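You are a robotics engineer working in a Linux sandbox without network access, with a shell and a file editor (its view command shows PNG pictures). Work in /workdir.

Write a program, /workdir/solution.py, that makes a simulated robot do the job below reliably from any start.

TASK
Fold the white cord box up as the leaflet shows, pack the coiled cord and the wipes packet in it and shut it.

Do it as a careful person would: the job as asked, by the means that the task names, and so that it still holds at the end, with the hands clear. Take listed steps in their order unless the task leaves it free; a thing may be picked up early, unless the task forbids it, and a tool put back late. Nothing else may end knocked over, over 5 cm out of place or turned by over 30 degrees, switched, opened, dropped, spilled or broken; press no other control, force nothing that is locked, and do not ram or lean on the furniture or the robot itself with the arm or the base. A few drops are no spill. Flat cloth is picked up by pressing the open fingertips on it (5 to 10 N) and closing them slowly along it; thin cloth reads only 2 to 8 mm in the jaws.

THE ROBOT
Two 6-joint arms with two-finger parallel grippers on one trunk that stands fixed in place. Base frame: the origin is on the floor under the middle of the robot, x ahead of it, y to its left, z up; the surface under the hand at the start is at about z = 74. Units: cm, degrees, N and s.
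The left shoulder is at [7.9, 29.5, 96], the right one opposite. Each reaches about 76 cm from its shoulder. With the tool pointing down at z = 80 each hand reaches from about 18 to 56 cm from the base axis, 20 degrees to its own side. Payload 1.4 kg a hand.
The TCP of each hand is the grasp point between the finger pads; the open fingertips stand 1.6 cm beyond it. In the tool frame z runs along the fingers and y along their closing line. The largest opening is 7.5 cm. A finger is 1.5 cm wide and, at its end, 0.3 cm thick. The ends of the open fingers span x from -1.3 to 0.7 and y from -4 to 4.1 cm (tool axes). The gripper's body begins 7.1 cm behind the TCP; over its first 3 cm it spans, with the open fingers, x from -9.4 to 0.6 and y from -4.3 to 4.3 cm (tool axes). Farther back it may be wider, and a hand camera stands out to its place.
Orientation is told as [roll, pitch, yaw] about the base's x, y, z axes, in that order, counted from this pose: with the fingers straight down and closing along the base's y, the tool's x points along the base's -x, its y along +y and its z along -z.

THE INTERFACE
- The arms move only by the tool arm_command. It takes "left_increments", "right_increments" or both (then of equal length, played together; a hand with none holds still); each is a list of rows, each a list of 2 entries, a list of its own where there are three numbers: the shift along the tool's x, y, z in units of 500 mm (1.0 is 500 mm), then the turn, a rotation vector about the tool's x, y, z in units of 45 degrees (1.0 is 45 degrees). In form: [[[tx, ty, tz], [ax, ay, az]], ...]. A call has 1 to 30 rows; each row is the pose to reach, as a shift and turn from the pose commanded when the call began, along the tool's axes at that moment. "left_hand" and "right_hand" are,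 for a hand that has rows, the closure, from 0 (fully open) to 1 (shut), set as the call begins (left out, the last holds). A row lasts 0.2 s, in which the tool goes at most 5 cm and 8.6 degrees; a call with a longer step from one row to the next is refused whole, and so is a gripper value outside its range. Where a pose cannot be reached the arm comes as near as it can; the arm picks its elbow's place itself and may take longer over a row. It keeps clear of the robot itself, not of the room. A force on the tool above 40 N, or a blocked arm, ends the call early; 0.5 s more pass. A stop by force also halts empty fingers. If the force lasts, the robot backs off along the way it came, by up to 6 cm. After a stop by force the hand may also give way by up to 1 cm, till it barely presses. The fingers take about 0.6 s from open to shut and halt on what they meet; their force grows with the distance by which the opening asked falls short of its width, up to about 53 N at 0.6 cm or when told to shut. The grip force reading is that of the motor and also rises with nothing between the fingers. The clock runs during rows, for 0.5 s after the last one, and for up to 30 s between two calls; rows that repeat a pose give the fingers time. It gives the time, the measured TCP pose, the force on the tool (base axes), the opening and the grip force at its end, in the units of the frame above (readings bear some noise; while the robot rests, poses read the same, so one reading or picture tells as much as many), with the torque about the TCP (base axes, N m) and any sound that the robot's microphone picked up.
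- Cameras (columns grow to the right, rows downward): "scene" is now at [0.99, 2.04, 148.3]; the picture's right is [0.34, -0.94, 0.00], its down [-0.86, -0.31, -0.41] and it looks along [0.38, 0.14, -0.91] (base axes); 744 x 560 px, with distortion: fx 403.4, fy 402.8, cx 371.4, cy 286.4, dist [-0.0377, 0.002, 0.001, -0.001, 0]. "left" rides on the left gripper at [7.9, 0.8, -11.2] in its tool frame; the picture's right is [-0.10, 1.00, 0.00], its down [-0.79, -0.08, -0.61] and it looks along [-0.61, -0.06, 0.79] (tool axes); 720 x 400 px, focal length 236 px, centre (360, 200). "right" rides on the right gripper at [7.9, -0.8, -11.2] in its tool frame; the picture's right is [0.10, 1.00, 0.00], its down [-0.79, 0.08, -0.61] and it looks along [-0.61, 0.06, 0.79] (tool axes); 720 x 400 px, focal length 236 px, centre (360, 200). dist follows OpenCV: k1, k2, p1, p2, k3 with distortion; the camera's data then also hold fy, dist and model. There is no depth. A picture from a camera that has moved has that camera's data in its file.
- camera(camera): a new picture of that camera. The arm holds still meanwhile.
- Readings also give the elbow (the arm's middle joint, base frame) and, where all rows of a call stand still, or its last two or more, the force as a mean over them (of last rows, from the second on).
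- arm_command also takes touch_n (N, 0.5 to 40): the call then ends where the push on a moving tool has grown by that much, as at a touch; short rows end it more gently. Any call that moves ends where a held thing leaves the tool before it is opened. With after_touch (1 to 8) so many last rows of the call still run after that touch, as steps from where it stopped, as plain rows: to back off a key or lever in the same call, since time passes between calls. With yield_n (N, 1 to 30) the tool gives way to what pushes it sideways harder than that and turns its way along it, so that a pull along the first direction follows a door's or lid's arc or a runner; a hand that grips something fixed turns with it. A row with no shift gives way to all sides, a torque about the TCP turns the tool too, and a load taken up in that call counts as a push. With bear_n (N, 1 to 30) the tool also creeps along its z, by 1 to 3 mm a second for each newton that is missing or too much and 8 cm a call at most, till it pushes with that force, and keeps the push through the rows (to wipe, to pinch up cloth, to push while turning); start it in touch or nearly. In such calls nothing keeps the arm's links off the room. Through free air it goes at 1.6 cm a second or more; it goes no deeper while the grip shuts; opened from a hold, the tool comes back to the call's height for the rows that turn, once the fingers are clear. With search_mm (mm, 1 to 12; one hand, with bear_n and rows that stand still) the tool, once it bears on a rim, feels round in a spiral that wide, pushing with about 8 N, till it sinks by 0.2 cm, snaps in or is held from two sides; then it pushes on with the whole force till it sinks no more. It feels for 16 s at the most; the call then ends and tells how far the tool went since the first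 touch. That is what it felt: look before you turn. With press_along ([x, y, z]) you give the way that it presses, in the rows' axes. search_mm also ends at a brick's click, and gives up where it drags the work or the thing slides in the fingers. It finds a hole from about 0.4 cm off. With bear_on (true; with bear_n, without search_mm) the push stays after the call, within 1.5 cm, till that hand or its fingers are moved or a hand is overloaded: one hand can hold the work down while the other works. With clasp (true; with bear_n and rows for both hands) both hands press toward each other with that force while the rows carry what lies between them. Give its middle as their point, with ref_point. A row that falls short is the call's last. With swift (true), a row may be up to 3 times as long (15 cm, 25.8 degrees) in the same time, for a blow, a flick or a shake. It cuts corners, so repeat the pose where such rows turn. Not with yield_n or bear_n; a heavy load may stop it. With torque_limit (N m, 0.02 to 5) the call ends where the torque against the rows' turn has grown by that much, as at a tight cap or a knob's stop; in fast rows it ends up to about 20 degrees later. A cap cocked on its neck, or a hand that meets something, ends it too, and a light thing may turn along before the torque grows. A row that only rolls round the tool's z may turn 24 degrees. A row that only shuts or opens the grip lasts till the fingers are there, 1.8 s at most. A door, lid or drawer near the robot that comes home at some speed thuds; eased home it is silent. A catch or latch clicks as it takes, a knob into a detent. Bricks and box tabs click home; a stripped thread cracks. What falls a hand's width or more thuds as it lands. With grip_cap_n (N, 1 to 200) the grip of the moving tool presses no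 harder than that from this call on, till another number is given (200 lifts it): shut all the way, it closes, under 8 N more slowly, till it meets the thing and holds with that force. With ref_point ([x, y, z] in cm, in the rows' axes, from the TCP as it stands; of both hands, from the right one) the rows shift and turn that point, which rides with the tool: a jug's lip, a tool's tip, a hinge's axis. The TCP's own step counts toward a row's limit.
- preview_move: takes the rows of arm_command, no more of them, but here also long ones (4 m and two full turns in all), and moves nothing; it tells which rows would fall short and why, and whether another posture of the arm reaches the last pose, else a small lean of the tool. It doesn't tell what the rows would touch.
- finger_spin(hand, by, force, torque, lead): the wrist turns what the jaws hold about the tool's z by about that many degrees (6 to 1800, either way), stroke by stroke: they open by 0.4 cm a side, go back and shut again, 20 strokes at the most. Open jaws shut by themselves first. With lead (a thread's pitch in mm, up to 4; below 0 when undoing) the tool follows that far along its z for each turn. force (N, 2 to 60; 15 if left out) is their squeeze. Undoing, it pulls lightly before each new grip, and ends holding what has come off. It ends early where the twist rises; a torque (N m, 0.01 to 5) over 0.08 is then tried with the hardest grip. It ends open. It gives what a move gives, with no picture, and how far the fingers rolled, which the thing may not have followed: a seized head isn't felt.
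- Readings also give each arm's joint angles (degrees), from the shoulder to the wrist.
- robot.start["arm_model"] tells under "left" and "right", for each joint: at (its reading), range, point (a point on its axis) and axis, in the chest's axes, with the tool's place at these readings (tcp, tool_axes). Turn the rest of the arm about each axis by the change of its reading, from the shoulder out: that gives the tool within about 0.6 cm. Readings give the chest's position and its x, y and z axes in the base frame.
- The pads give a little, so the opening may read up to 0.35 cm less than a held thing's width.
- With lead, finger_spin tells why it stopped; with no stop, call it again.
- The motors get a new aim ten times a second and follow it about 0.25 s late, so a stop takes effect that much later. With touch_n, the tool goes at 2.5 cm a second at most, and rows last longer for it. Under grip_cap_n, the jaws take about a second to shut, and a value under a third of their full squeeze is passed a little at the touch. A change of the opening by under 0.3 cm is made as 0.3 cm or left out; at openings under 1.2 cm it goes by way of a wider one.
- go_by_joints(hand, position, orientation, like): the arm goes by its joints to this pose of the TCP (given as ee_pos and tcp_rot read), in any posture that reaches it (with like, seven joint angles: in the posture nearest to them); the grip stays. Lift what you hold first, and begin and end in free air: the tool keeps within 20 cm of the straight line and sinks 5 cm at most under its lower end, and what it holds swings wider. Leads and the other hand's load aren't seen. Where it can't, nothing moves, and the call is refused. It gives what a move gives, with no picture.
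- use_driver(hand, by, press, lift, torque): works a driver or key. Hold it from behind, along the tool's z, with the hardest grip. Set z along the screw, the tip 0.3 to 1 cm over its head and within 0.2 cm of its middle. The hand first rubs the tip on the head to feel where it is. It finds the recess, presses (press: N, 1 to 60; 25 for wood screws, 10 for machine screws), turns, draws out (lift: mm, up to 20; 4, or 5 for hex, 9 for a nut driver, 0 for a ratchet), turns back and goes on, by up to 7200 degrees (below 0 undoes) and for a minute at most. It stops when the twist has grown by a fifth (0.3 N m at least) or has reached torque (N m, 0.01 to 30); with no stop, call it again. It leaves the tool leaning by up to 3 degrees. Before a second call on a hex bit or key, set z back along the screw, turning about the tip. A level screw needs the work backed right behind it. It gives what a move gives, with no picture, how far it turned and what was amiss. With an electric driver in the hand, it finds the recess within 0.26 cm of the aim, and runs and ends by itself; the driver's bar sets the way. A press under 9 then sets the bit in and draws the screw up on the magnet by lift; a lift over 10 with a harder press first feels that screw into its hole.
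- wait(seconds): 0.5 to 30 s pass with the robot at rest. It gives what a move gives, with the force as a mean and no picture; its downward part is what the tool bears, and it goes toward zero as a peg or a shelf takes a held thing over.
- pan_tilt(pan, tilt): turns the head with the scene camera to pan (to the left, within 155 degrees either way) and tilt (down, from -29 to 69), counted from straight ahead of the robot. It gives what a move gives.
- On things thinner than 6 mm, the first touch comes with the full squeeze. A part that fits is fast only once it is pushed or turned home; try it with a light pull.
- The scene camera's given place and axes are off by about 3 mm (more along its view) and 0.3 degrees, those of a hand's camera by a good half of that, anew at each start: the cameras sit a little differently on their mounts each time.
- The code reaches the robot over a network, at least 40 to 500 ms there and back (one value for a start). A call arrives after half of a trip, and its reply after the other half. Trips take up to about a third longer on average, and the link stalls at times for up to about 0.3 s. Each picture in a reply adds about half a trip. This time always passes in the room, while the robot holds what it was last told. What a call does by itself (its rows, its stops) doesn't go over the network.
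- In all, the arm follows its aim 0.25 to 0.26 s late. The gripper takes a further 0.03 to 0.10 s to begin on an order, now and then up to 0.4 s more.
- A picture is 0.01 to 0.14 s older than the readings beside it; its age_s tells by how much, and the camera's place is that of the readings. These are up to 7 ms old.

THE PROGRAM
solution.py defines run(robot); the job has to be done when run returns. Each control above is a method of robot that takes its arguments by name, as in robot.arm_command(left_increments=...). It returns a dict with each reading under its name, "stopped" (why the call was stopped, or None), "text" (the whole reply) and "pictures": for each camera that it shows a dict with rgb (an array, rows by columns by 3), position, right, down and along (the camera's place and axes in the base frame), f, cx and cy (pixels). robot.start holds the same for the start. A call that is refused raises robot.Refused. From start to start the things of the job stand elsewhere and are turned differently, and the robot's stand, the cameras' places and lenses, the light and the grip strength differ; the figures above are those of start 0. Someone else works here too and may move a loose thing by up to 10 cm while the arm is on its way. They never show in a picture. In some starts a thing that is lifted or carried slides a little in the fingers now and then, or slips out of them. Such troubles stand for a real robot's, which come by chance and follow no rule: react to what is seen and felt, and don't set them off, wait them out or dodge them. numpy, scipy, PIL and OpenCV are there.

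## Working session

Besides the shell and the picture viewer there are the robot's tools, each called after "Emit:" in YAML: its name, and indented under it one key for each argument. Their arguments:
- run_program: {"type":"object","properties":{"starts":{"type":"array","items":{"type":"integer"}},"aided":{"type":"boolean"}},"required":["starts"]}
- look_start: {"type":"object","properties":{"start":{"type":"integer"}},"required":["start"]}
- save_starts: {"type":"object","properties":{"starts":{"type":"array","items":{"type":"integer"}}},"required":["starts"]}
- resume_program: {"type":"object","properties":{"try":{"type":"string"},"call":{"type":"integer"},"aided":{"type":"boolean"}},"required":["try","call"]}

Start 0 reads:
time: 0.0
left_ee_pos: [32.72, 22.31, 100.12]
left_tcp_rot: [0.1, -0.3, -0.3]
left_ft_force: [0.3, 1.1, -0.4]
left_ft_torque: [0.02, -0.01, 0.03]
left_gripper_width: 7.51
left_grasp_force: 0.0
left_joint angles: [14.0, 10.6, 0.0, 88.1, 81.1, 90.1, 13.7]
left_elbow: [12.61, 28.3, 121.99]
right_ee_pos: [27.01, -4.63, 97.77]
right_tcp_rot: [-0.1, -0.6, 0.6]
right_ft_force: [0.1, -0.1, -0.3]
right_ft_torque: [0.01, 0.02, 0.01]
right_gripper_width: 7.51
right_grasp_force: 0.0
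right_joint angles: [45.2, 18.9, 0.0, 82.9, 77.8, 90.5, 44.6]
right_elbow: [13.4, -22.51, 121.0]
chest position: [0.01, -0.0, 95.99]
chest axes: [[1.0, 0.0004, 0.0], [-0.0004, 1.0, 0.0], [0.0, 0.0, 1.0]]
head pan, tilt: [20.1, 66.0]
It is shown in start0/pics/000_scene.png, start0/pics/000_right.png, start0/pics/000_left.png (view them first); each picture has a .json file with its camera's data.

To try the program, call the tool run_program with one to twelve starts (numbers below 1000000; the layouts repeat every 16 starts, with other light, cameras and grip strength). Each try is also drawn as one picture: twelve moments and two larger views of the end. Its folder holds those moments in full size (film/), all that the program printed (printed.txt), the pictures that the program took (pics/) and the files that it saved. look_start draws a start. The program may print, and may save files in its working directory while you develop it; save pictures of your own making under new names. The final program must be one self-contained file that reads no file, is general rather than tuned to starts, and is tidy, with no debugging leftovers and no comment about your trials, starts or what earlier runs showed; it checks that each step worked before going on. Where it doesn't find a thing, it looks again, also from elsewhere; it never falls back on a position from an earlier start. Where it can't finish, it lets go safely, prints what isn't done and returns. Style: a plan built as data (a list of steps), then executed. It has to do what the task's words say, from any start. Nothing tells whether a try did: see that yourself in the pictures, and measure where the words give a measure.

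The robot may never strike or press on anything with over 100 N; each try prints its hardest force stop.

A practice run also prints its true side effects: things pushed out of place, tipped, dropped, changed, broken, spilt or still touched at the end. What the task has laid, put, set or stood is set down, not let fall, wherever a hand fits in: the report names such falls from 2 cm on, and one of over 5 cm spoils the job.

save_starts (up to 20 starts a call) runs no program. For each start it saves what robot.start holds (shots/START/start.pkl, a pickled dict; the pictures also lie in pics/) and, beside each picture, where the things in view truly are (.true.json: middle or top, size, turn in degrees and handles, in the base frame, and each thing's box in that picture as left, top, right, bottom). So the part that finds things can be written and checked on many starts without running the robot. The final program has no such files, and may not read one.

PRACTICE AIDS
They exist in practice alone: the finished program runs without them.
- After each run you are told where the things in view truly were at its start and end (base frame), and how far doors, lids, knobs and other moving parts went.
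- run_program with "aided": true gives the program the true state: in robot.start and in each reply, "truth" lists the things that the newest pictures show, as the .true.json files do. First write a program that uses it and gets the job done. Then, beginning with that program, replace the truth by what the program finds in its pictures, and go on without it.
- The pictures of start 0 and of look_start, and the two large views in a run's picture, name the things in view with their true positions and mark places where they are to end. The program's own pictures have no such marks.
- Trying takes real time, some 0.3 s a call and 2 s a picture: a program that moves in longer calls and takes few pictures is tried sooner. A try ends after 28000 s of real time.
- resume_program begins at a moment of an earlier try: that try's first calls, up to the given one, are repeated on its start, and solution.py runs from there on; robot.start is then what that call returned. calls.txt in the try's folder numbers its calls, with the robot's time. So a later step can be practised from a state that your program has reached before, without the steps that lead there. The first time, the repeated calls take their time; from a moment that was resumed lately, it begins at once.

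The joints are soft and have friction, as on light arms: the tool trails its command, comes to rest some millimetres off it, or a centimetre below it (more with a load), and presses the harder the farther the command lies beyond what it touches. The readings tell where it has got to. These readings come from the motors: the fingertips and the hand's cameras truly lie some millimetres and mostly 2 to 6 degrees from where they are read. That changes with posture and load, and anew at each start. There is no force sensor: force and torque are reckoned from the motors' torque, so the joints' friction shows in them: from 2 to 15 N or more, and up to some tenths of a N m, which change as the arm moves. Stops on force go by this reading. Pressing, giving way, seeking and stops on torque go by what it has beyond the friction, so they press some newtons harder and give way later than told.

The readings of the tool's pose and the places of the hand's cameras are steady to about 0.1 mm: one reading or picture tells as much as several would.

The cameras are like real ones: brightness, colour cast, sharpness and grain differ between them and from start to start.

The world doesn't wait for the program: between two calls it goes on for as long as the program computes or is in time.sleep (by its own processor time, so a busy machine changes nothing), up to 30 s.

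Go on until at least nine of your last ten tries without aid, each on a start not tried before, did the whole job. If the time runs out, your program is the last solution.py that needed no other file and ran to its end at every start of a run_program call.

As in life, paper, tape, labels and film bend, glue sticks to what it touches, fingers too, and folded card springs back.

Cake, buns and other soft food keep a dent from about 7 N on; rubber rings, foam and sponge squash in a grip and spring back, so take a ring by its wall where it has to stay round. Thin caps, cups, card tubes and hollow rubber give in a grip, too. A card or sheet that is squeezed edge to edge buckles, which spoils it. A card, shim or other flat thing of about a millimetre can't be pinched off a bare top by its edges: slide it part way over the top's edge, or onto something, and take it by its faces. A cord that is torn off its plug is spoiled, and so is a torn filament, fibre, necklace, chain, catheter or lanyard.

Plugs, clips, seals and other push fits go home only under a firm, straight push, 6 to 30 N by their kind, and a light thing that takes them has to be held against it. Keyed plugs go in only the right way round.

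```bash
cd /workdir; ls -laR . | head -50; cat start0/pics/*.json; nproc; python3 --version
```

```text
.:
total 16
drwxr-xr-x  4 agent agent 4096 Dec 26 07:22 .
drwxr-xr-x 22 root  root  4096 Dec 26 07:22 ..
drwxr-xr-x  2 agent agent 4096 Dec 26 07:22 pics
drwxr-xr-x  3 agent agent 4096 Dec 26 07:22 start0

./pics:
total 8
drwxr-xr-x 2 agent agent 4096 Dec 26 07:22 .
drwxr-xr-x 4 agent agent 4096 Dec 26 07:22 ..

./start0:
total 12
drwxr-xr-x 3 agent agent 4096 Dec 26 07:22 .
drwxr-xr-x 4 agent agent 4096 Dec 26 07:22 ..
drwxr-xr-x 2 agent agent 4096 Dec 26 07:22 pics

./start0/pics:
total 1512
drwxr-xr-x 2 agent agent   4096 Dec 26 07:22 .
drwxr-xr-x 3 agent agent   4096 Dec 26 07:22 ..
-rw-r--r-- 1 agent agent    196 Jan  1  1970 000_left.json
-rw-r--r-- 1 agent agent 404970 Jan  1  1970 000_left.png
-rw-r--r-- 1 agent agent    196 Jan  1  1970 000_right.json
-rw-r--r-- 1 agent agent 504666 Jan  1  1970 000_right.png
-rw-r--r-- 1 agent agent    269 Jan  1  1970 000_scene.json
-rw-r--r-- 1 agent agent 610443 Jan  1  1970 000_scene.png
{"position": [24.74, 23.08, 111.25], "right": [0.1002, 0.995, 0.0005], "down": [0.7838, -0.0793, 0.6159], "along": [0.6128, -0.0613, -0.7878], "f": 235.5, "cx": 360.0, "cy": 200.0, "age_s": 0.034}{"position": [18.94, -5.55, 108.93], "right": [-0.1101, 0.9939, -0.0037], "down": [0.7792, 0.0887, 0.6204], "along": [0.617, 0.0654, -0.7842], "f": 235.5, "cx": 360.0, "cy": 200.0, "age_s": 0.037}{"position": [0.99, 2.04, 148.3], "right": [0.3444, -0.9388, 0.0], "down": [-0.8574, -0.3145, -0.4074], "along": [0.3825, 0.1403, -0.9132], "f": 403.4, "cx": 371.4, "cy": 286.4, "fy": 402.8, "dist": [-0.0377, 0.002, 0.001, -0.001, 0], "model": "radial", "age_s": 0.052}2
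Python 3.13.15
```

View /workdir/start0/pics/000_scene.png

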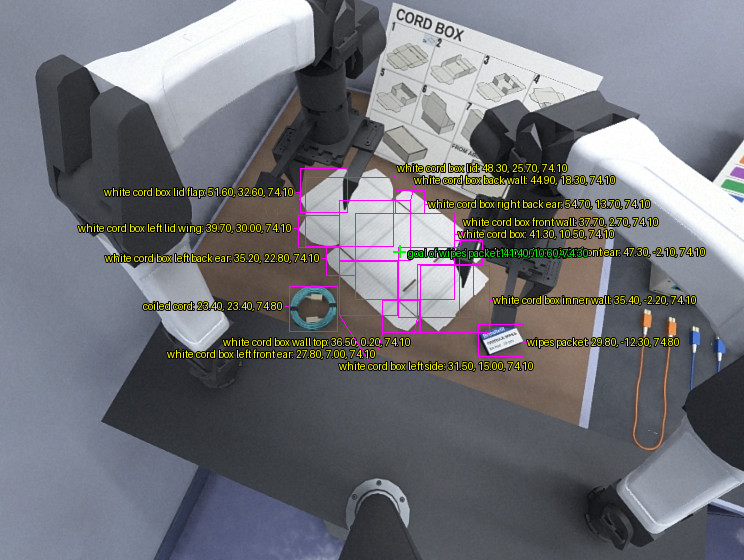

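View /workdir/start0/pics/000_right.png

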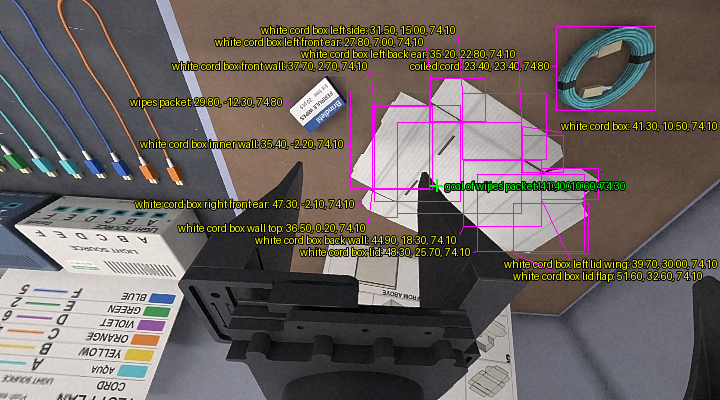

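View /workdir/start0/pics/000_left.png

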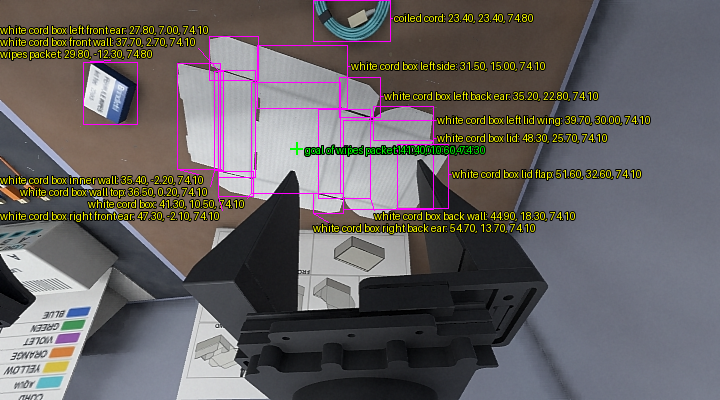

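Emit:
save_starts:
  starts: [0,1,2,3,4,5,6,7,8,9,10,11,12,13,14,15]

```text
shots/0: start.pkl, pics/000_scene.true.json, pics/000_right.true.json, pics/000_left.true.json
shots/1: start.pkl, pics/000_scene.true.json, pics/000_right.true.json, pics/000_left.true.json
shots/2: start.pkl, pics/000_scene.true.json, pics/000_right.true.json, pics/000_left.true.json
shots/3: start.pkl, pics/000_scene.true.json, pics/000_right.true.json, pics/000_left.true.json
shots/4: start.pkl, pics/000_scene.true.json, pics/000_right.true.json, pics/000_left.true.json
shots/5: start.pkl, pics/000_scene.true.json, pics/000_right.true.json, pics/000_left.true.json
shots/6: start.pkl, pics/000_scene.true.json, pics/000_right.true.json, pics/000_left.true.json
shots/7: start.pkl, pics/000_scene.true.json, pics/000_right.true.json, pics/000_left.true.json
shots/8: start.pkl, pics/000_scene.true.json, pics/000_right.true.json, pics/000_left.true.json
shots/9: start.pkl, pics/000_scene.true.json, pics/000_right.true.json, pics/000_left.true.json
shots/10: start.pkl, pics/000_scene.true.json, pics/000_right.true.json, pics/000_left.true.json
shots/11: start.pkl, pics/000_scene.true.json, pics/000_right.true.json, pics/000_left.true.json
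shots/12: start.pkl, pics/000_scene.true.json, pics/000_right.true.json, pics/000_left.true.json
shots/13: start.pkl, pics/000_scene.true.json, pics/000_right.true.json, pics/000_left.true.json
shots/14: start.pkl, pics/000_scene.true.json, pics/000_right.true.json, pics/000_left.true.json
shots/15: start.pkl, pics/000_scene.true.json, pics/000_right.true.json, pics/000_left.true.json
```

```bash
cd /workdir; ls -R shots/0; cat shots/0/pics/000_scene.true.json; python3 -c "
import pickle
d=pickle.load(open('shots/0/start.pkl','rb'))
for k,v in d.items():
    if k=='pictures':
        for c,p in v.items(): print(c,{a:(b if a!='rgb' else b.shape) for a,b in p.items()})
    else: print(k,v)
"; pip list 2>/dev/null
```

```text
shots/0:
pics
start.pkl

shots/0/pics:
000_left.json
000_left.png
000_left.true.json
000_right.json
000_right.png
000_right.true.json
000_scene.json
000_scene.png
000_scene.true.json
{"time_s": 0.0, "things": [{"name": "white cord box", "centre": [41.3, 10.5, 74.1], "size": [16.8, 12.5, 0.3], "yaw": -25.0, "tilt": 0, "foot_top_z": [74.0, 74.3], "box": [355, 213, 454, 299]}, {"name": "coiled cord", "centre": [23.4, 23.4, 74.8], "size": [9.2, 9.2, 1.6], "yaw": -84.0, "tilt": 0, "foot_top_z": [74.0, 75.6], "box": [289, 286, 337, 331]}, {"name": "white cord box inside", "top": [41.4, 10.6, 74.3], "size": [14.1, 8.8], "yaw": -25.0}, {"name": "wipes packet", "centre": [29.8, -12.3, 74.8], "size": [7.0, 4.2, 1.7], "yaw": -50.0, "tilt": 0, "foot_top_z": [74.0, 75.7], "box": [478, 324, 523, 356]}, {"name": "white cord box inner wall", "centre": [35.4, -2.2, 74.1], "handles": [[34.8, -3.5, 74.1]], "moves": "turns", "axis": [-0.91, 0.42, 0.0], "pivot": [36.4, -0.1, 74.1], "now": 0.0, "shut_open": [90.0, 0.0], "box": [420, 265, 489, 332]}, {"name": "white cord box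 wall top", "centre": [36.5, 0.2, 74.1], "moves": "turns", "axis": [-0.91, 0.42, 0.0], "pivot": [36.7, 0.6, 74.1], "now": -0.0, "shut_open": [90.0, 0.0], "box": [417, 264, 473, 317]}, {"name": "white cord box left back ear", "centre": [35.2, 22.8, 74.1], "handles": [[36.9, 24.2, 74.1]], "moves": "turns", "axis": [0.91, -0.42, 0.0], "pivot": [34.0, 20.4, 74.1], "now": 0.0, "shut_open": [90.0, 0.0], "box": [326, 246, 355, 275]}, {"name": "white cord box left front ear", "centre": [27.8, 7.0, 74.1], "handles": [[27.7, 4.5, 74.1]], "moves": "turns", "axis": [-0.91, 0.42, 0.0], "pivot": [29.0, 9.7, 74.1], "now": -0.0, "shut_open": [90.0, 0.0], "box": [382, 300, 419, 332]}, {"name": "white cord box front wall", "centre": [37.7, 2.7, 74.1], "moves": "turns", "axis": [-0.91, 0.42, 0.0], "pivot": [38.7, 4.8, 74.1], "now": -0.0, "shut_open": [90.0, 0.0], "box": [398, 247, 459, 317]}, {"name": "white cord box left side", "centre": [31.5, 15.0, 74.1], "moves": "turns", "axis": [0.42, 0.91, 0.0], "pivot": [33.7, 14.0, 74.1], "now": -0.0, "shut_open": [90.0, 0.0], "box": [339, 261, 397, 315]}, {"name": "white cord box left lid wing", "centre": [39.7, 30.0, 74.1], "handles": [[38.9, 31.6, 74.1]], "moves": "turns", "axis": [0.42, 0.91, 0.0], "pivot": [41.1, 29.0, 74.1], "now": 0.0, "shut_open": [90.0, 0.0], "box": [298, 215, 339, 247]}, {"name": "white cord box back wall", "centre": [44.9, 18.3, 74.1], "moves": "turns", "axis": [0.91, -0.42, 0.0], "pivot": [43.9, 16.2, 74.1], "now": -0.0, "shut_open": [90.0, 0.0], "box": [339, 200, 410, 260]}, {"name": "white cord box lid", "centre": [48.3, 25.7, 74.1], "moves": "turns", "axis": [0.91, -0.42, 0.0], "pivot": [45.9, 20.4, 74.1], "now": -0.0, "shut_open": [90.0, 0.0], "box": [305, 177, 393, 246]}, {"name": "white cord box right front ear",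 "centre": [47.3, -2.1, 74.1], "handles": [[46.0, -3.9, 74.1]], "moves": "turns", "axis": [-0.91, 0.42, 0.0], "pivot": [48.6, 0.6, 74.1], "now": -0.0, "shut_open": [90.0, 0.0], "box": [454, 240, 482, 264]}, {"name": "white cord box lid flap", "centre": [51.6, 32.6, 74.1], "handles": [[52.1, 33.7, 74.1]], "moves": "turns", "axis": [0.91, -0.42, 0.0], "pivot": [50.8, 30.9, 74.1], "now": 0.0, "shut_open": [90.0, 0.0], "box": [300, 168, 347, 212]}, {"name": "white cord box right back ear", "centre": [54.7, 13.7, 74.1], "handles": [[55.1, 15.7, 74.1]], "moves": "turns", "axis": [0.91, -0.42, 0.0], "pivot": [53.6, 11.3, 74.1], "now": 0.0, "shut_open": [90.0, 0.0], "box": [395, 190, 424, 213]}]}stopped None
text time: 0.0
left_ee_pos: [32.72, 22.31, 100.12]
left_tcp_rot: [0.1, -0.3, -0.3]
left_ft_force: [0.3, 1.1, -0.4]
left_ft_torque: [0.02, -0.01, 0.03]
left_gripper_width: 7.51
left_grasp_force: 0.0
left_joint angles: [14.0, 10.6, 0.0, 88.1, 81.1, 90.1, 13.7]
left_elbow: [12.61, 28.3, 121.99]
right_ee_pos: [27.01, -4.63, 97.77]
right_tcp_rot: [-0.1, -0.6, 0.6]
right_ft_force: [0.1, -0.1, -0.3]
right_ft_torque: [0.01, 0.02, 0.01]
right_gripper_width: 7.51
right_grasp_force: 0.0
right_joint angles: [45.2, 18.9, 0.0, 82.9, 77.8, 90.5, 44.6]
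right_elbow: [13.4, -22.51, 121.0]
chest position: [0.01, -0.0, 95.99]
chest axes: [[1.0, 0.0004, 0.0], [-0.0004, 1.0, 0.0], [0.0, 0.0, 1.0]]
head pan, tilt: [20.1, 66.0]
time 0.0
left_ee_pos [32.72, 22.31, 100.12]
left_tcp_rot [0.1, -0.3, -0.3]
left_ft_force [0.3, 1.1, -0.4]
left_ft_torque [0.02, -0.01, 0.03]
left_gripper_width 7.51
left_grasp_force 0.0
left_joint angles [14.0, 10.6, 0.0, 88.1, 81.1, 90.1, 13.7]
left_elbow [12.61, 28.3, 121.99]
right_ee_pos [27.01, -4.63, 97.77]
right_tcp_rot [-0.1, -0.6, 0.6]
right_ft_force [0.1, -0.1, -0.3]
right_ft_torque [0.01, 0.02, 0.01]
right_gripper_width 7.51
right_grasp_force 0.0
right_joint angles [45.2, 18.9, 0.0, 82.9, 77.8, 90.5, 44.6]
right_elbow [13.4, -22.51, 121.0]
chest position [0.01, -0.0, 95.99]
chest axes [[1.0, 0.0004, 0.0], [-0.0004, 1.0, 0.0], [0.0, 0.0, 1.0]]
head pan, tilt [20.1, 66.0]
scene {'position': array([  0.99,   2.04, 148.3 ]), 'right': array([ 0.3444, -0.9388,  0.    ]), 'down': array([-0.8574, -0.3145, -0.4074]), 'along': array([ 0.3825,  0.1403, -0.9132]), 'f': 403.4, 'cx': 371.4, 'cy': 286.4, 'fy': 402.8, 'dist': array([-0.0377,  0.002 ,  0.001 , -0.001 ,  0.    ]), 'model': 'radial', 'age_s': 0.052, 'rgb': (560, 744, 3)}
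right {'position': array([ 18.94,  -5.55, 108.93]), 'right': array([-0.1101,  0.9939, -0.0037]), 'down': array([0.7792, 0.0887, 0.6204]), 'along': array([ 0.617 ,  0.0654, -0.7842]), 'f': 235.5, 'cx': 360.0, 'cy': 200.0, 'age_s': 0.037, 'rgb': (400, 720, 3)}
left {'position': array([ 24.74,  23.08, 111.25]), 'right': array([1.002e-01, 9.950e-01, 5.000e-04]), 'down': array([ 0.7838, -0.0793,  0.6159]), 'along': array([ 0.6128, -0.0613, -0.7878]), 'f': 235.5, 'cx': 360.0, 'cy': 200.0, 'age_s': 0.034, 'rgb': (400, 720, 3)}
arm_model {'left': {'at': [14.02, 10.56, 0.0, 88.11, 81.07, 90.12, 13.75], 'range': [[-148.0, 173.0], [-88.0, 118.0], [0.0, 0.0], [2.0, 175.0], [-88.0, 88.0], [2.0, 178.0], [-118.0, 118.0]], 'point': [[6.0, 30.0, -4.09], [7.94, 29.51, 0.0], [7.94, 29.51, 0.0], [12.64, 28.34, 25.95], [37.01, 22.25, 28.19], [40.88, 21.29, 20.81], [37.06, 22.25, 17.26]], 'axis': [[0.0, 0.0, -1.0], [0.2423, 0.9702, 0.0], [0.0, 0.0, 0.0], [0.2423, 0.9702, 0.0], [0.2423, 0.9702, 0.0], [0.9702, -0.2423, 0.0046], [-0.005, -0.0009, 1.0]], 'slides': [False, False, False, False, False, False, False], 'tcp': [32.73, 22.28, 4.14], 'tool_axes': [[-1.0, 0.0048, -0.005], [0.0048, 1.0, 0.001], [0.005, 0.0009, -1.0]]}, 'right': {'at': [45.22, 18.93, 0.0, 82.87, 77.81, 90.53, 44.62], 'range': [[-148.0, 173.0], [-88.0, 118.0], [0.0, 0.0], [2.0, 175.0], [-88.0, 88.0], [2.0, 178.0], [-118.0, 118.0]], 'point': [[6.0, -30.0, -4.09], [7.41, -28.58, 0.0], [7.41, -28.58, 0.0], [13.44, -22.5, 24.97], [31.19, -4.6, 25.84], [34.01, -1.77, 18.46], [31.27, -4.58, 14.91]], 'axis': [[0.0, 0.0, 1.0], [-0.7099, 0.7043, 0.0], [0.0, 0.0, 0.0], [-0.7099, 0.7043, 0.0], [-0.7099, 0.7043, 0.0], [-0.7043, -0.7099, -0.0068], [0.0113, -0.0016, -0.9999]], 'slides': [False, False, False, False, False, False, False], 'tcp':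 [27.02, -4.64, 1.76], 'tool_axes': [[-0.9999, -0.0105, -0.0113], [-0.0105, 0.9999, -0.0018], [0.0113, -0.0016, -0.9999]]}}
```

View /workdir/shots/0/pics/000_scene.png

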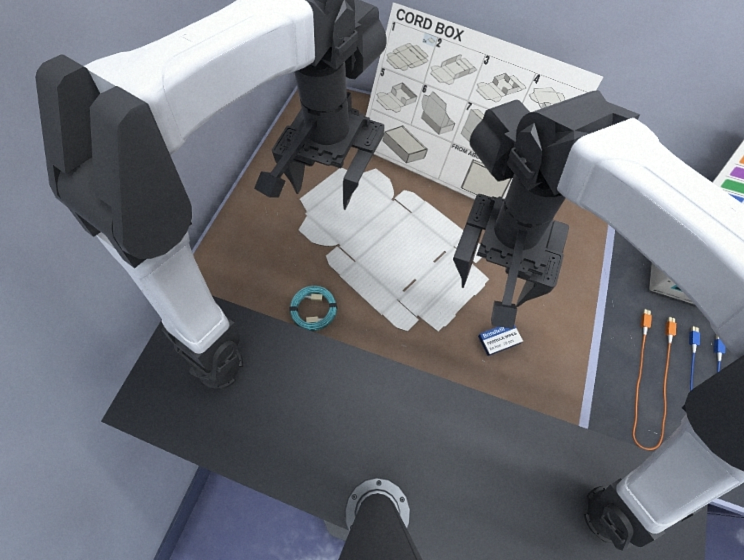

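```bash
cd /workdir; mkdir -p v; python3 -c "
from PIL import Image
import json
for g in range(4):
    im=Image.new('RGB',(744*2,560*2))
    for i in range(4):
        im.paste(Image.open(f'shots/{g*4+i}/pics/000_scene.png'),((i%2)*744,(i//2)*560))
    im.save(f'v/m{g}.png')
for s in range(16):
    T={}
    for c in ['scene','left','right']:
        for t in json.load(open(f'shots/{s}/pics/000_{c}.true.json'))['things']: T[t['name']]=t
    print(s, [(n,T[n].get('centre',T[n].get('top')),T[n]['size'],T[n]['yaw']) for n in T if 'size' in T[n]])
"
```

```text
0 [('white cord box', [41.3, 10.5, 74.1], [16.8, 12.5, 0.3], -25.0), ('coiled cord', [23.4, 23.4, 74.8], [9.2, 9.2, 1.6], -84.0), ('white cord box inside', [41.4, 10.6, 74.3], [14.1, 8.8], -25.0), ('wipes packet', [29.8, -12.3, 74.8], [7.0, 4.2, 1.7], -50.0)]
1 [('white cord box', [40.3, -8.0, 74.1], [16.8, 12.5, 0.3], -82.0), ('coiled cord', [55.3, 22.2, 74.8], [9.2, 9.2, 1.6], 104.0), ('white cord box inside', [40.4, -7.9, 74.3], [14.1, 8.8], -82.0), ('wipes packet', [39.9, -31.7, 74.8], [7.0, 4.2, 1.7], -30.0)]
2 [('white cord box', [28.9, -1.9, 74.1], [16.8, 12.5, 0.3], -56.0), ('coiled cord', [34.3, 25.5, 74.8], [9.2, 9.2, 1.6], -40.0), ('white cord box inside', [29.0, -1.8, 74.3], [14.1, 8.8], -56.0), ('wipes packet', [48.9, -13.5, 74.8], [7.0, 4.2, 1.7], -96.0)]
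3 [('white cord box', [38.4, 0.4, 74.1], [16.8, 12.5, 0.3], -83.0), ('coiled cord', [37.5, 36.1, 74.8], [9.2, 9.2, 1.6], -126.0), ('white cord box inside', [38.6, 0.5, 74.3], [14.1, 8.8], -83.0), ('wipes packet', [40.2, -20.8, 74.8], [7.0, 4.2, 1.7], -157.0)]
4 [('white cord box', [37.6, 4.7, 74.1], [16.8, 12.5, 0.3], -91.0), ('coiled cord', [48.0, 26.0, 74.8], [9.2, 9.2, 1.6], 103.0), ('white cord box inside', [37.8, 4.7, 74.3], [14.1, 8.8], -91.0), ('wipes packet', [33.4, -21.0, 74.8], [7.0, 4.2, 1.7], 142.0)]
5 [('white cord box', [32.9, 7.2, 74.1], [16.8, 12.5, 0.3], -84.0), ('coiled cord', [30.1, 31.1, 74.8], [9.2, 9.2, 1.6], 142.0), ('white cord box inside', [33.0, 7.2, 74.3], [14.1, 8.8], -84.0), ('wipes packet', [37.2, -19.1, 74.8], [7.0, 4.2, 1.7], -38.0)]
6 [('white cord box', [44.5, -0.5, 74.1], [16.8, 12.5, 0.3], -84.0), ('coiled cord', [49.1, 23.3, 74.8], [9.2, 9.2, 1.6], -87.0), ('white cord box inside', [44.7, -0.5, 74.3], [14.1, 8.8], -84.0), ('wipes packet', [49.2, -22.5, 74.8], [7.0, 4.2, 1.7], 90.0)]
7 [('white cord box', [37.6, 4.2, 74.1], [16.8, 12.5, 0.3], -90.0), ('coiled cord', [31.8, 30.9, 74.8], [9.2, 9.2, 1.6], -27.0), ('white cord box inside', [37.8, 4.2, 74.3], [14.1, 8.8], -90.0), ('wipes packet', [41.3, -20.3, 74.8], [7.0, 4.2, 1.7], -118.0)]
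8 [('white cord box', [31.4, 11.6, 74.1], [16.8, 12.5, 0.3], -97.0), ('coiled cord', [28.1, 36.0, 74.8], [9.2, 9.2, 1.6], 48.0), ('white cord box inside', [31.5, 11.6, 74.3], [14.1, 8.8], -97.0), ('wipes packet', [30.9, -12.9, 74.8], [7.0, 4.2, 1.7], -6.0)]
9 [('white cord box', [29.4, 15.6, 74.1], [16.8, 12.5, 0.3], -108.0), ('coiled cord', [49.0, 33.3, 74.8], [9.2, 9.2, 1.6], -151.0), ('white cord box inside', [29.6, 15.5, 74.3], [14.1, 8.8], -108.0), ('wipes packet', [22.5, -16.3, 74.8], [7.0, 4.2, 1.7], -30.0)]
10 [('white cord box', [36.4, -3.4, 74.1], [16.8, 12.5, 0.3], -107.0), ('coiled cord', [42.6, 20.0, 74.8], [9.2, 9.2, 1.6], -80.0), ('white cord box inside', [36.6, -3.4, 74.3], [14.1, 8.8], -107.0), ('wipes packet', [38.6, -26.6, 74.8], [7.0, 4.2, 1.7], -45.0)]
11 [('white cord box', [29.5, -6.8, 74.1], [16.8, 12.5, 0.3], -79.0), ('coiled cord', [46.8, 16.6, 74.8], [9.2, 9.2, 1.6], 171.0), ('white cord box inside', [29.6, -6.8, 74.3], [14.1, 8.8], -79.0), ('wipes packet', [26.5, -30.4, 74.8], [7.0, 4.2, 1.7], 140.0), ('orange plug', [42.9, -48.4, 74.5], [1.4, 1.1, 5.4], -90.0)]
12 [('white cord box', [33.0, 5.1, 74.1], [16.8, 12.5, 0.3], -98.0), ('coiled cord', [42.6, 23.3, 74.8], [9.2, 9.2, 1.6], 98.0), ('white cord box inside', [33.1, 5.1, 74.3], [14.1, 8.8], -98.0), ('wipes packet', [34.7, -21.9, 74.8], [7.0, 4.2, 1.7], 41.0), ('blue plug', [47.5, -43.0, 74.5], [1.4, 1.1, 5.4], -90.0), ('teal plug', [47.9, -52.4, 74.5], [1.4, 1.1, 5.4], -90.0), ('orange plug', [47.9, -38.4, 74.5], [1.4, 1.1, 5.4], -90.0)]
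13 [('white cord box', [33.7, -0.2, 74.1], [16.8, 12.5, 0.3], -86.0), ('coiled cord', [42.0, 29.0, 74.8], [9.2, 9.2, 1.6], -109.0), ('white cord box inside', [33.8, -0.2, 74.3], [14.1, 8.8], -86.0), ('wipes packet', [37.1, -25.8, 74.8], [7.0, 4.2, 1.7], 27.0)]
14 [('white cord box', [28.1, 5.0, 74.1], [16.8, 12.5, 0.3], -97.0), ('coiled cord', [41.5, 25.6, 74.8], [9.2, 9.2, 1.6], 137.0), ('white cord box inside', [28.2, 5.0, 74.3], [14.1, 8.8], -97.0), ('wipes packet', [34.0, -15.7, 74.8], [7.0, 4.2, 1.7], -133.0)]
15 [('white cord box', [33.9, 4.4, 74.1], [16.8, 12.5, 0.3], -108.0), ('coiled cord', [43.8, 28.3, 74.8], [9.2, 9.2, 1.6], -123.0), ('white cord box inside', [34.0, 4.4, 74.3], [14.1, 8.8], -108.0), ('wipes packet', [33.1, -24.5, 74.8], [7.0, 4.2, 1.7], 44.0)]
```

View /workdir/v/m0.png

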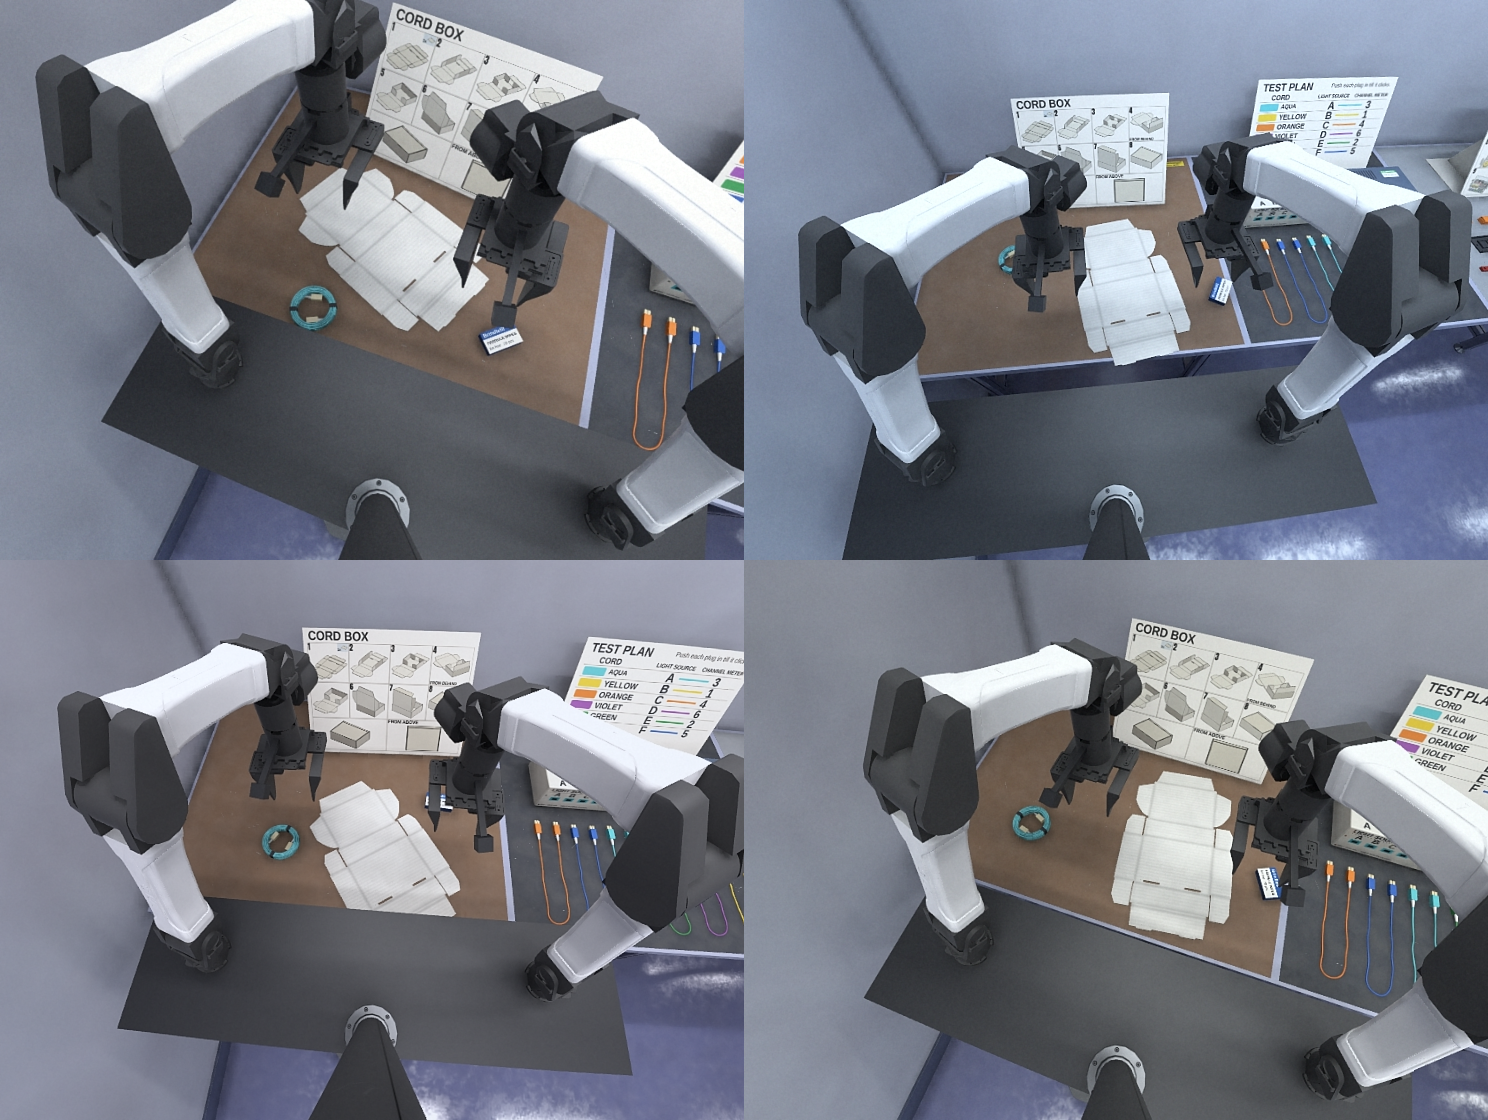

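View /workdir/v/m1.png

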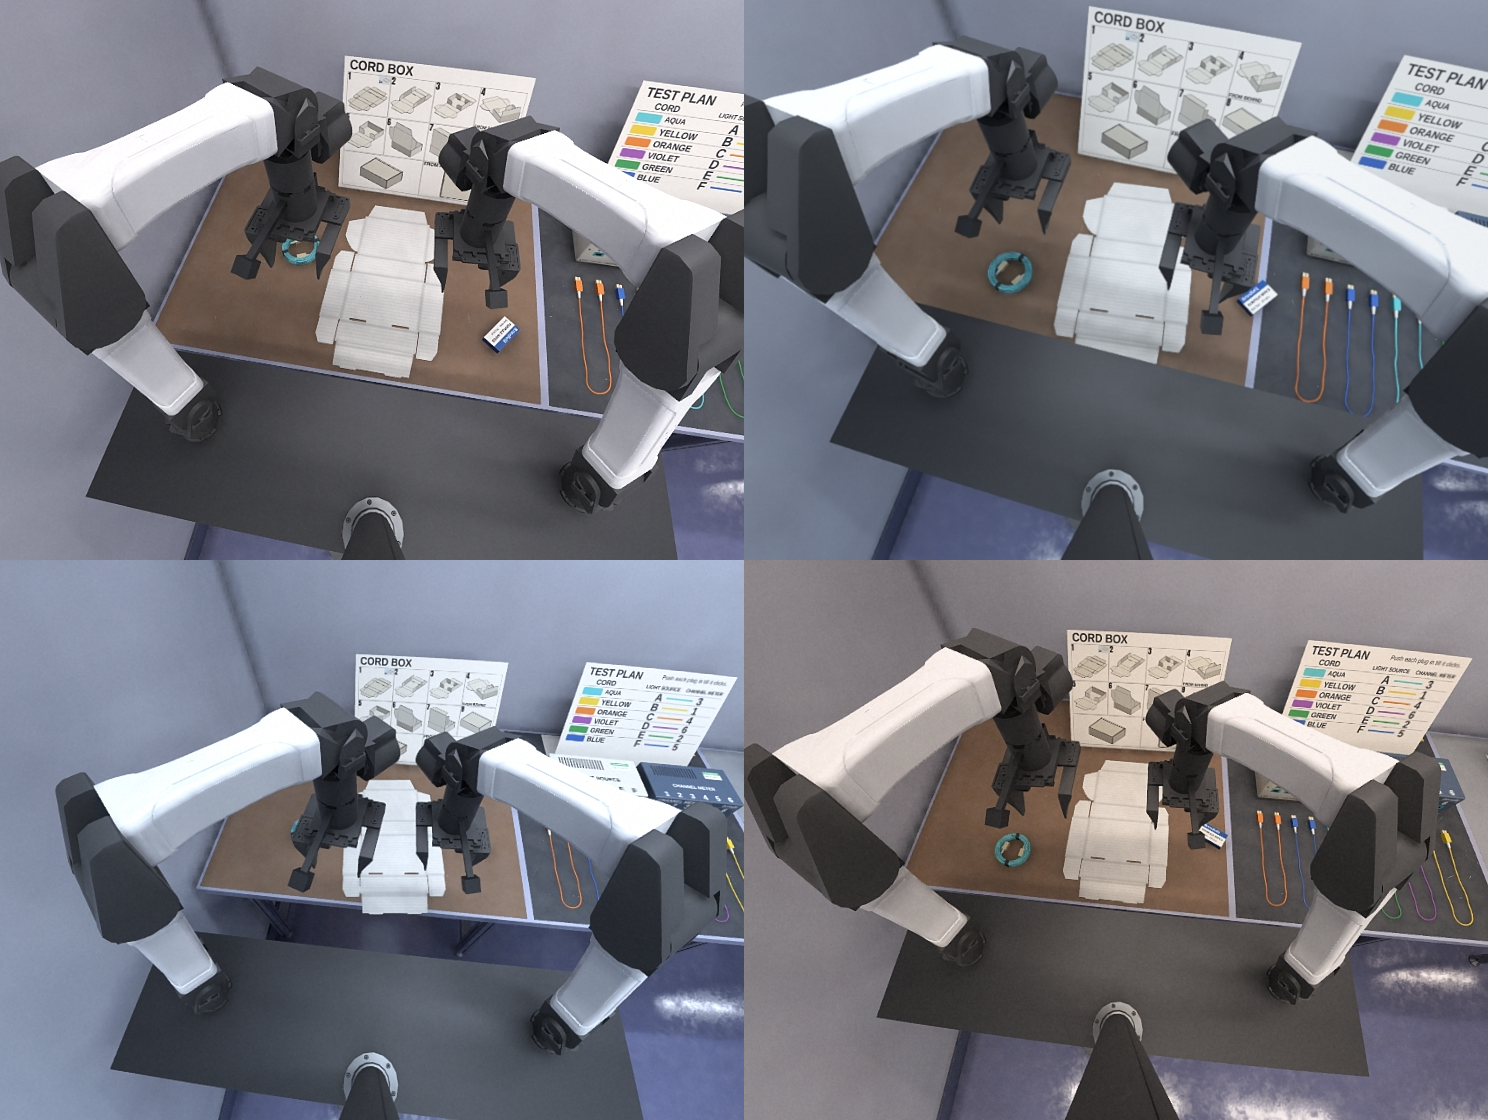

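```bash
cd /workdir; python3 -c "
from PIL import Image
im=Image.new('RGB',(744*2,560))
for g in (2,3):
    im.paste(Image.open(f'v/m{g}.png').resize((744,560),Image.LANCZOS),((g-2)*744,0))
im.save('v/a.png')
Image.open('shots/4/pics/000_scene.png').crop((330,45,550,215)).resize((1320,1020),Image.BICUBIC).save('v/b.png')
"; python3 -c "import scipy,cv2,numpy;print(scipy.__version__,cv2.__version__,numpy.__version__)"; python3 -c "import mujoco"; python3 -c "import matplotlib"; free -g; which gcc g++
```

```text
1.16.1 4.12.0 2.3.5
               total        used        free      shared  buff/cache   available
Mem:               3           0           3           0           0           3
Swap:              0           0           0Traceback (most recent call last):
  File "<string>", line 1, in <module>
    import matplotlib
ModuleNotFoundError: No module named 'matplotlib'
which: no gcc in (/usr/local/sbin:/usr/local/bin:/usr/sbin:/usr/bin:/sbin:/bin)
which: no g++ in (/usr/local/sbin:/usr/local/bin:/usr/sbin:/usr/bin:/sbin:/bin)
```

View /workdir/v/a.png

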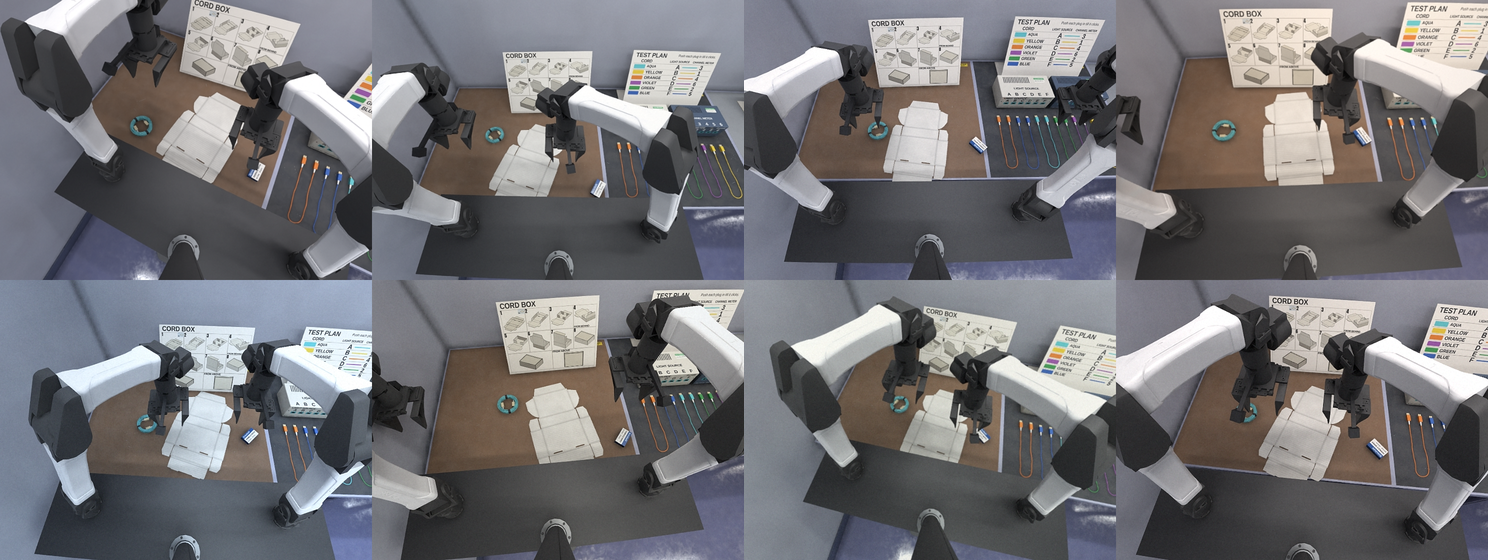

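```bash
cd /workdir; python3 -c "import mujoco; print(mujoco.__version__)"; python3 - <<'E'
import json,numpy as np
for s in [4,7,13]:
    T={}
    for c in ['scene','left','right']:
        for t in json.load(open(f'shots/{s}/pics/000_{c}.true.json'))['things']: T[t['name']]=t
    b=T['white cord box']; c=np.array(b['centre'])
    a=np.array(T['white cord box back wall']['axis']); u=np.array([-a[1],a[0],0]); v=np.cross([0,0,1],u)
    R=np.array([u,v,[0,0,1]])
    print(s,c,u)
    for n,t in T.items():
        if 'pivot' in t:
            print('  ',n[15:].ljust(16),'c',np.round(R@(t['centre']-c),2),'piv',np.round(R@(t['pivot']-c),2),'ax',np.round(R@t['axis'],2),[np.round(R@(h-c),2) for h in t.get('handles',[])],t['shut_open'])
E
```

```text
3.10.0
4 [37.6  4.7 74.1] [ 1.   -0.01  0.  ]
   right front ear  c [ -8.89 -10.79   0.  ] piv [ -5.89 -10.86   0.  ] ax [0. 1. 0.] [array([-11.1 , -10.31,   0.  ])] [90.0, 0.0]
   right side       c [ 1.00e-02 -1.08e+01  0.00e+00] piv [-0.02 -8.4   0.  ] ax [-1.  0.  0.] [] [90.0, 0.0]
   right back ear   c [  8.51 -10.72   0.  ] piv [  5.91 -10.84   0.  ] ax [ 0. -1.  0.] [array([ 10.6, -10.3,   0. ])] [90.0, 0.0]
   front wall       c [-8.6   0.01  0.  ] piv [-6.3   0.04  0.  ] ax [0. 1. 0.] [] [90.0, 0.0]
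   left front ear   c [-8.81 10.71  0.  ] piv [-5.91 10.84  0.  ] ax [0. 1. 0.] [array([-11.1 ,   9.79,   0.  ])] [90.0, 0.0]
   wall top         c [-1.13e+01 -1.00e-02  0.00e+00] piv [-1.1e+01 -1.0e-02  0.0e+00] ax [0. 1. 0.] [] [90.0, 0.0]
   inner wall       c [-14.    -0.04   0.  ] piv [-11.6   -0.02   0.  ] ax [0. 1. 0.] [array([-15.5 ,  -0.06,   0.  ])] [90.0, 0.0]
   left side        c [-1.00e-02  1.08e+01  0.00e+00] piv [0.02 8.4  0.  ] ax [1. 0. 0.] [] [90.0, 0.0]
   back wall        c [ 8.6  -0.01  0.  ] piv [ 6.2  -0.04  0.  ] ax [ 0. -1.  0.] [] [90.0, 0.0]
   right lid wing   c [17.   -9.73  0.  ] piv [16.68 -7.93  0.  ] ax [-1.  0.  0.] [array([ 18.11, -11.02,   0.  ])] [90.0, 0.0]
   left back ear    c [ 8.59 10.69  0.  ] piv [ 5.89 10.86  0.  ] ax [ 0. -1.  0.] [array([10.6 ,  9.81,  0.  ])] [90.0, 0.0]
   lid              c [16.7  -0.03  0.  ] piv [1.09e+01 1.00e-02 0.00e+00] ax [ 0. -1.  0.] [] [90.0, 0.0]
7 [37.6  4.2 74.1] [1. 0. 0.]
   right front ear  c [ -8.8 -10.7   0. ] piv [ -5.9 -10.8   0. ] ax [0. 1. 0.] [array([-11.1, -10.3,   0. ])] [90.0, 0.0]
   right side       c [  0.  -10.7   0. ] piv [ 0.  -8.4  0. ] ax [-1.  0.  0.] [] [90.0, 0.0]
   front wall       c [-8.6  0.   0. ] piv [-6.3  0.   0. ] ax [0. 1. 0.] [] [90.0, 0.0]
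   wall top         c [-11.3   0.    0. ] piv [-11.   0.   0.] ax [0. 1. 0.] [] [90.0, 0.0]
   right back ear   c [  8.6 -10.7   0. ] piv [  5.9 -10.8   0. ] ax [ 0. -1.  0.] [array([ 10.6, -10.3,   0. ])] [90.0, 0.0]
   inner wall       c [-14.   0.   0.] piv [-11.7   0.    0. ] ax [0. 1. 0.] [array([-15.5,   0. ,   0. ])] [90.0, 0.0]
   left front ear   c [-8.9 10.8  0. ] piv [-5.9 10.9  0. ] ax [0. 1. 0.] [array([-11.1,   9.8,   0. ])] [90.0, 0.0]
   back wall        c [8.6 0.  0. ] piv [6.2 0.  0. ] ax [ 0. -1.  0.] [] [90.0, 0.0]
   left side        c [ 0.  10.8  0. ] piv [0.  8.4 0. ] ax [1. 0. 0.] [] [90.0, 0.0]
   right lid wing   c [17.  -9.6  0. ] piv [16.7 -7.9  0. ] ax [-1.  0.  0.] [array([ 18.1, -11. ,   0. ])] [90.0, 0.0]
   lid              c [16.7  0.1  0. ] piv [10.9  0.   0. ] ax [ 0. -1.  0.] [] [90.0, 0.0]
   left back ear    c [ 8.5 10.8  0. ] piv [ 5.9 10.9  0. ] ax [ 0. -1.  0.] [array([10.6,  9.8,  0. ])] [90.0, 0.0]
13 [33.7 -0.2 74.1] [1.   0.07 0.  ]
   right side       c [ -0.05 -10.75   0.  ] piv [-0.09 -8.44  0.  ] ax [-1.  0.  0.] [] [90.0, 0.0]
   right front ear  c [ -8.99 -10.73   0.  ] piv [ -5.98 -10.84   0.  ] ax [0. 1. 0.] [array([-11.27, -10.26,   0.  ])] [90.0, 0.0]
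   front wall       c [-8.74  0.01  0.  ] piv [-6.33  0.04  0.  ] ax [0. 1. 0.] [] [90.0, 0.0]
   right back ear   c [  8.49 -10.74   0.  ] piv [  5.87 -10.86   0.  ] ax [ 0. -1.  0.] [array([ 10.53, -10.38,   0.  ])] [90.0, 0.0]
   wall top         c [-11.35   0.09   0.  ] piv [-11.05   0.07   0.  ] ax [0. 1. 0.] [] [90.0, 0.0]
   inner wall       c [-14.06   0.08   0.  ] piv [-11.76   0.02   0.  ] ax [0. 1. 0.] [array([-15.57,   0.09,   0.  ])] [90.0, 0.0]
   back wall        c [ 8.64 -0.    0.  ] piv [ 6.23 -0.03  0.  ] ax [ 0. -1.  0.] [] [90.0, 0.0]
   right lid wing   c [17.   -9.73  0.  ] piv [16.72 -8.    0.  ] ax [-1.  0.  0.] [array([ 18.01, -11.11,   0.  ])] [90.0, 0.0]
   left side        c [-0.04 10.86  0.  ] piv [-0.01  8.44  0.  ] ax [1. 0. 0.] [] [90.0, 0.0]
   left front ear   c [-8.89 10.87  0.  ] piv [-5.97 10.87  0.  ] ax [0. 1. 0.] [array([-11.16,   9.93,   0.  ])] [90.0, 0.0]
   lid              c [16.68 -0.06  0.  ] piv [10.95 -0.06  0.  ] ax [ 0. -1.  0.] [] [90.0, 0.0]
   left back ear    c [ 8.59 10.75  0.  ] piv [ 5.88 10.84  0.  ] ax [ 0. -1.  0.] [array([10.63,  9.81,  0.  ])] [90.0, 0.0]
```

```bash
cd /workdir; cat > lib0.py <<'E'
import numpy as np, cv2, time, pickle
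from scipy.spatial.transform import Rotation as Rot, Slerp
DOWN = np.diag([-1.0, 1.0, -1.0])
def rpy(r, p, y):
    return Rot.from_euler('xyz', [r, p, y], degrees=True).as_matrix() @ DOWN
def to_rpy(R):
    return Rot.from_matrix(R @ DOWN).as_euler('xyz', degrees=True)
class Arms:
    def __init__(s, robot):
        s.r = robot; s.last = robot.start
        s.cmd = {h: s.pose(h) for h in ('left', 'right')}
    def pose(s, h):
        return np.array(s.last[h + '_ee_pos'], float), rpy(*s.last[h + '_tcp_rot'])
    def path(s, h, ways, step=2.5, turn=6):
        p, R = s.cmd[h]; out = []
        for q, Q in ways:
            q = np.array(q, float)
            w = Rot.from_matrix(R.T @ Q).as_rotvec()
            n = max(1, int(np.ceil(max(np.linalg.norm(q - p) / step, np.degrees(np.linalg.norm(w)) / turn))))
            for i in range(1, n + 1):
                out.append((p + (q - p) * i / n, R @ Rot.from_rotvec(w * i / n).as_matrix()))
            p, R = q, Q
        return out
    def play(s, paths, grips={}, **kw):
        n = max(len(v) for v in paths.values())
        for h in paths: paths[h] = paths[h] + [paths[h][-1]] * (n - len(paths[h]))
        for k in range(0, n, 30):
            a = dict(kw)
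            for h, P in paths.items():
                p, R = s.cmd[h]
                a[h + '_increments'] = [[(R.T @ (q - p) / 50).tolist(), (Rot.from_matrix(R.T @ Q).as_rotvec(degrees=True) / 45).tolist()] for q, Q in P[k:k + 30]]
                if h in grips: a[h + '_hand'] = grips[h]
            s.last = s.r.arm_command(**a)
            for h, P in paths.items(): s.cmd[h] = P[k:k + 30][-1]
            if s.last['stopped']:
                print('STOPPED', s.last['stopped'])
                for h in paths: s.cmd[h] = s.pose(h)
                break
        return s.last
    def go(s, h, p, R, grip=None, step=2.5, turn=6, **kw):
        return s.play({h: s.path(h, [(p, R)], step, turn)}, {} if grip is None else {h: grip}, **kw)
E
cat > body.py <<'E'
def run(robot):
    A = Arms(robot)
    r=A.play({'left': A.path('left', [([30, 35, 100], rpy(0, 0, 0))]), 'right': A.path('right', [([30, -35, 100], rpy(0, 0, 0))])})
    print(r['text']); print(r.keys(), r['pictures'].keys())
    r=robot.pan_tilt(pan=0, tilt=55); print(r['text']); print(r['pictures'].keys())
    r=robot.camera(camera='scene'); print(r['text'])
    r=A.go('left',[45,10,100],rpy(0,-30,0),step=4); print(r['text'])
    robot.camera(camera='left')
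    r=A.go('left',[58,12,100],rpy(0,-30,0),step=4); print(r['text'])
    robot.camera(camera='left')
    r=A.go('left',[58,0,100],rpy(0,-30,0),step=4); print(r['text'])
    robot.camera(camera='left')
    r=A.go('left',[40,5,92],rpy(0,20,0),step=4); print(r['text'])
    robot.camera(camera='left')
E
cat lib0.py body.py > solution.py
```

```text
(no output)
```

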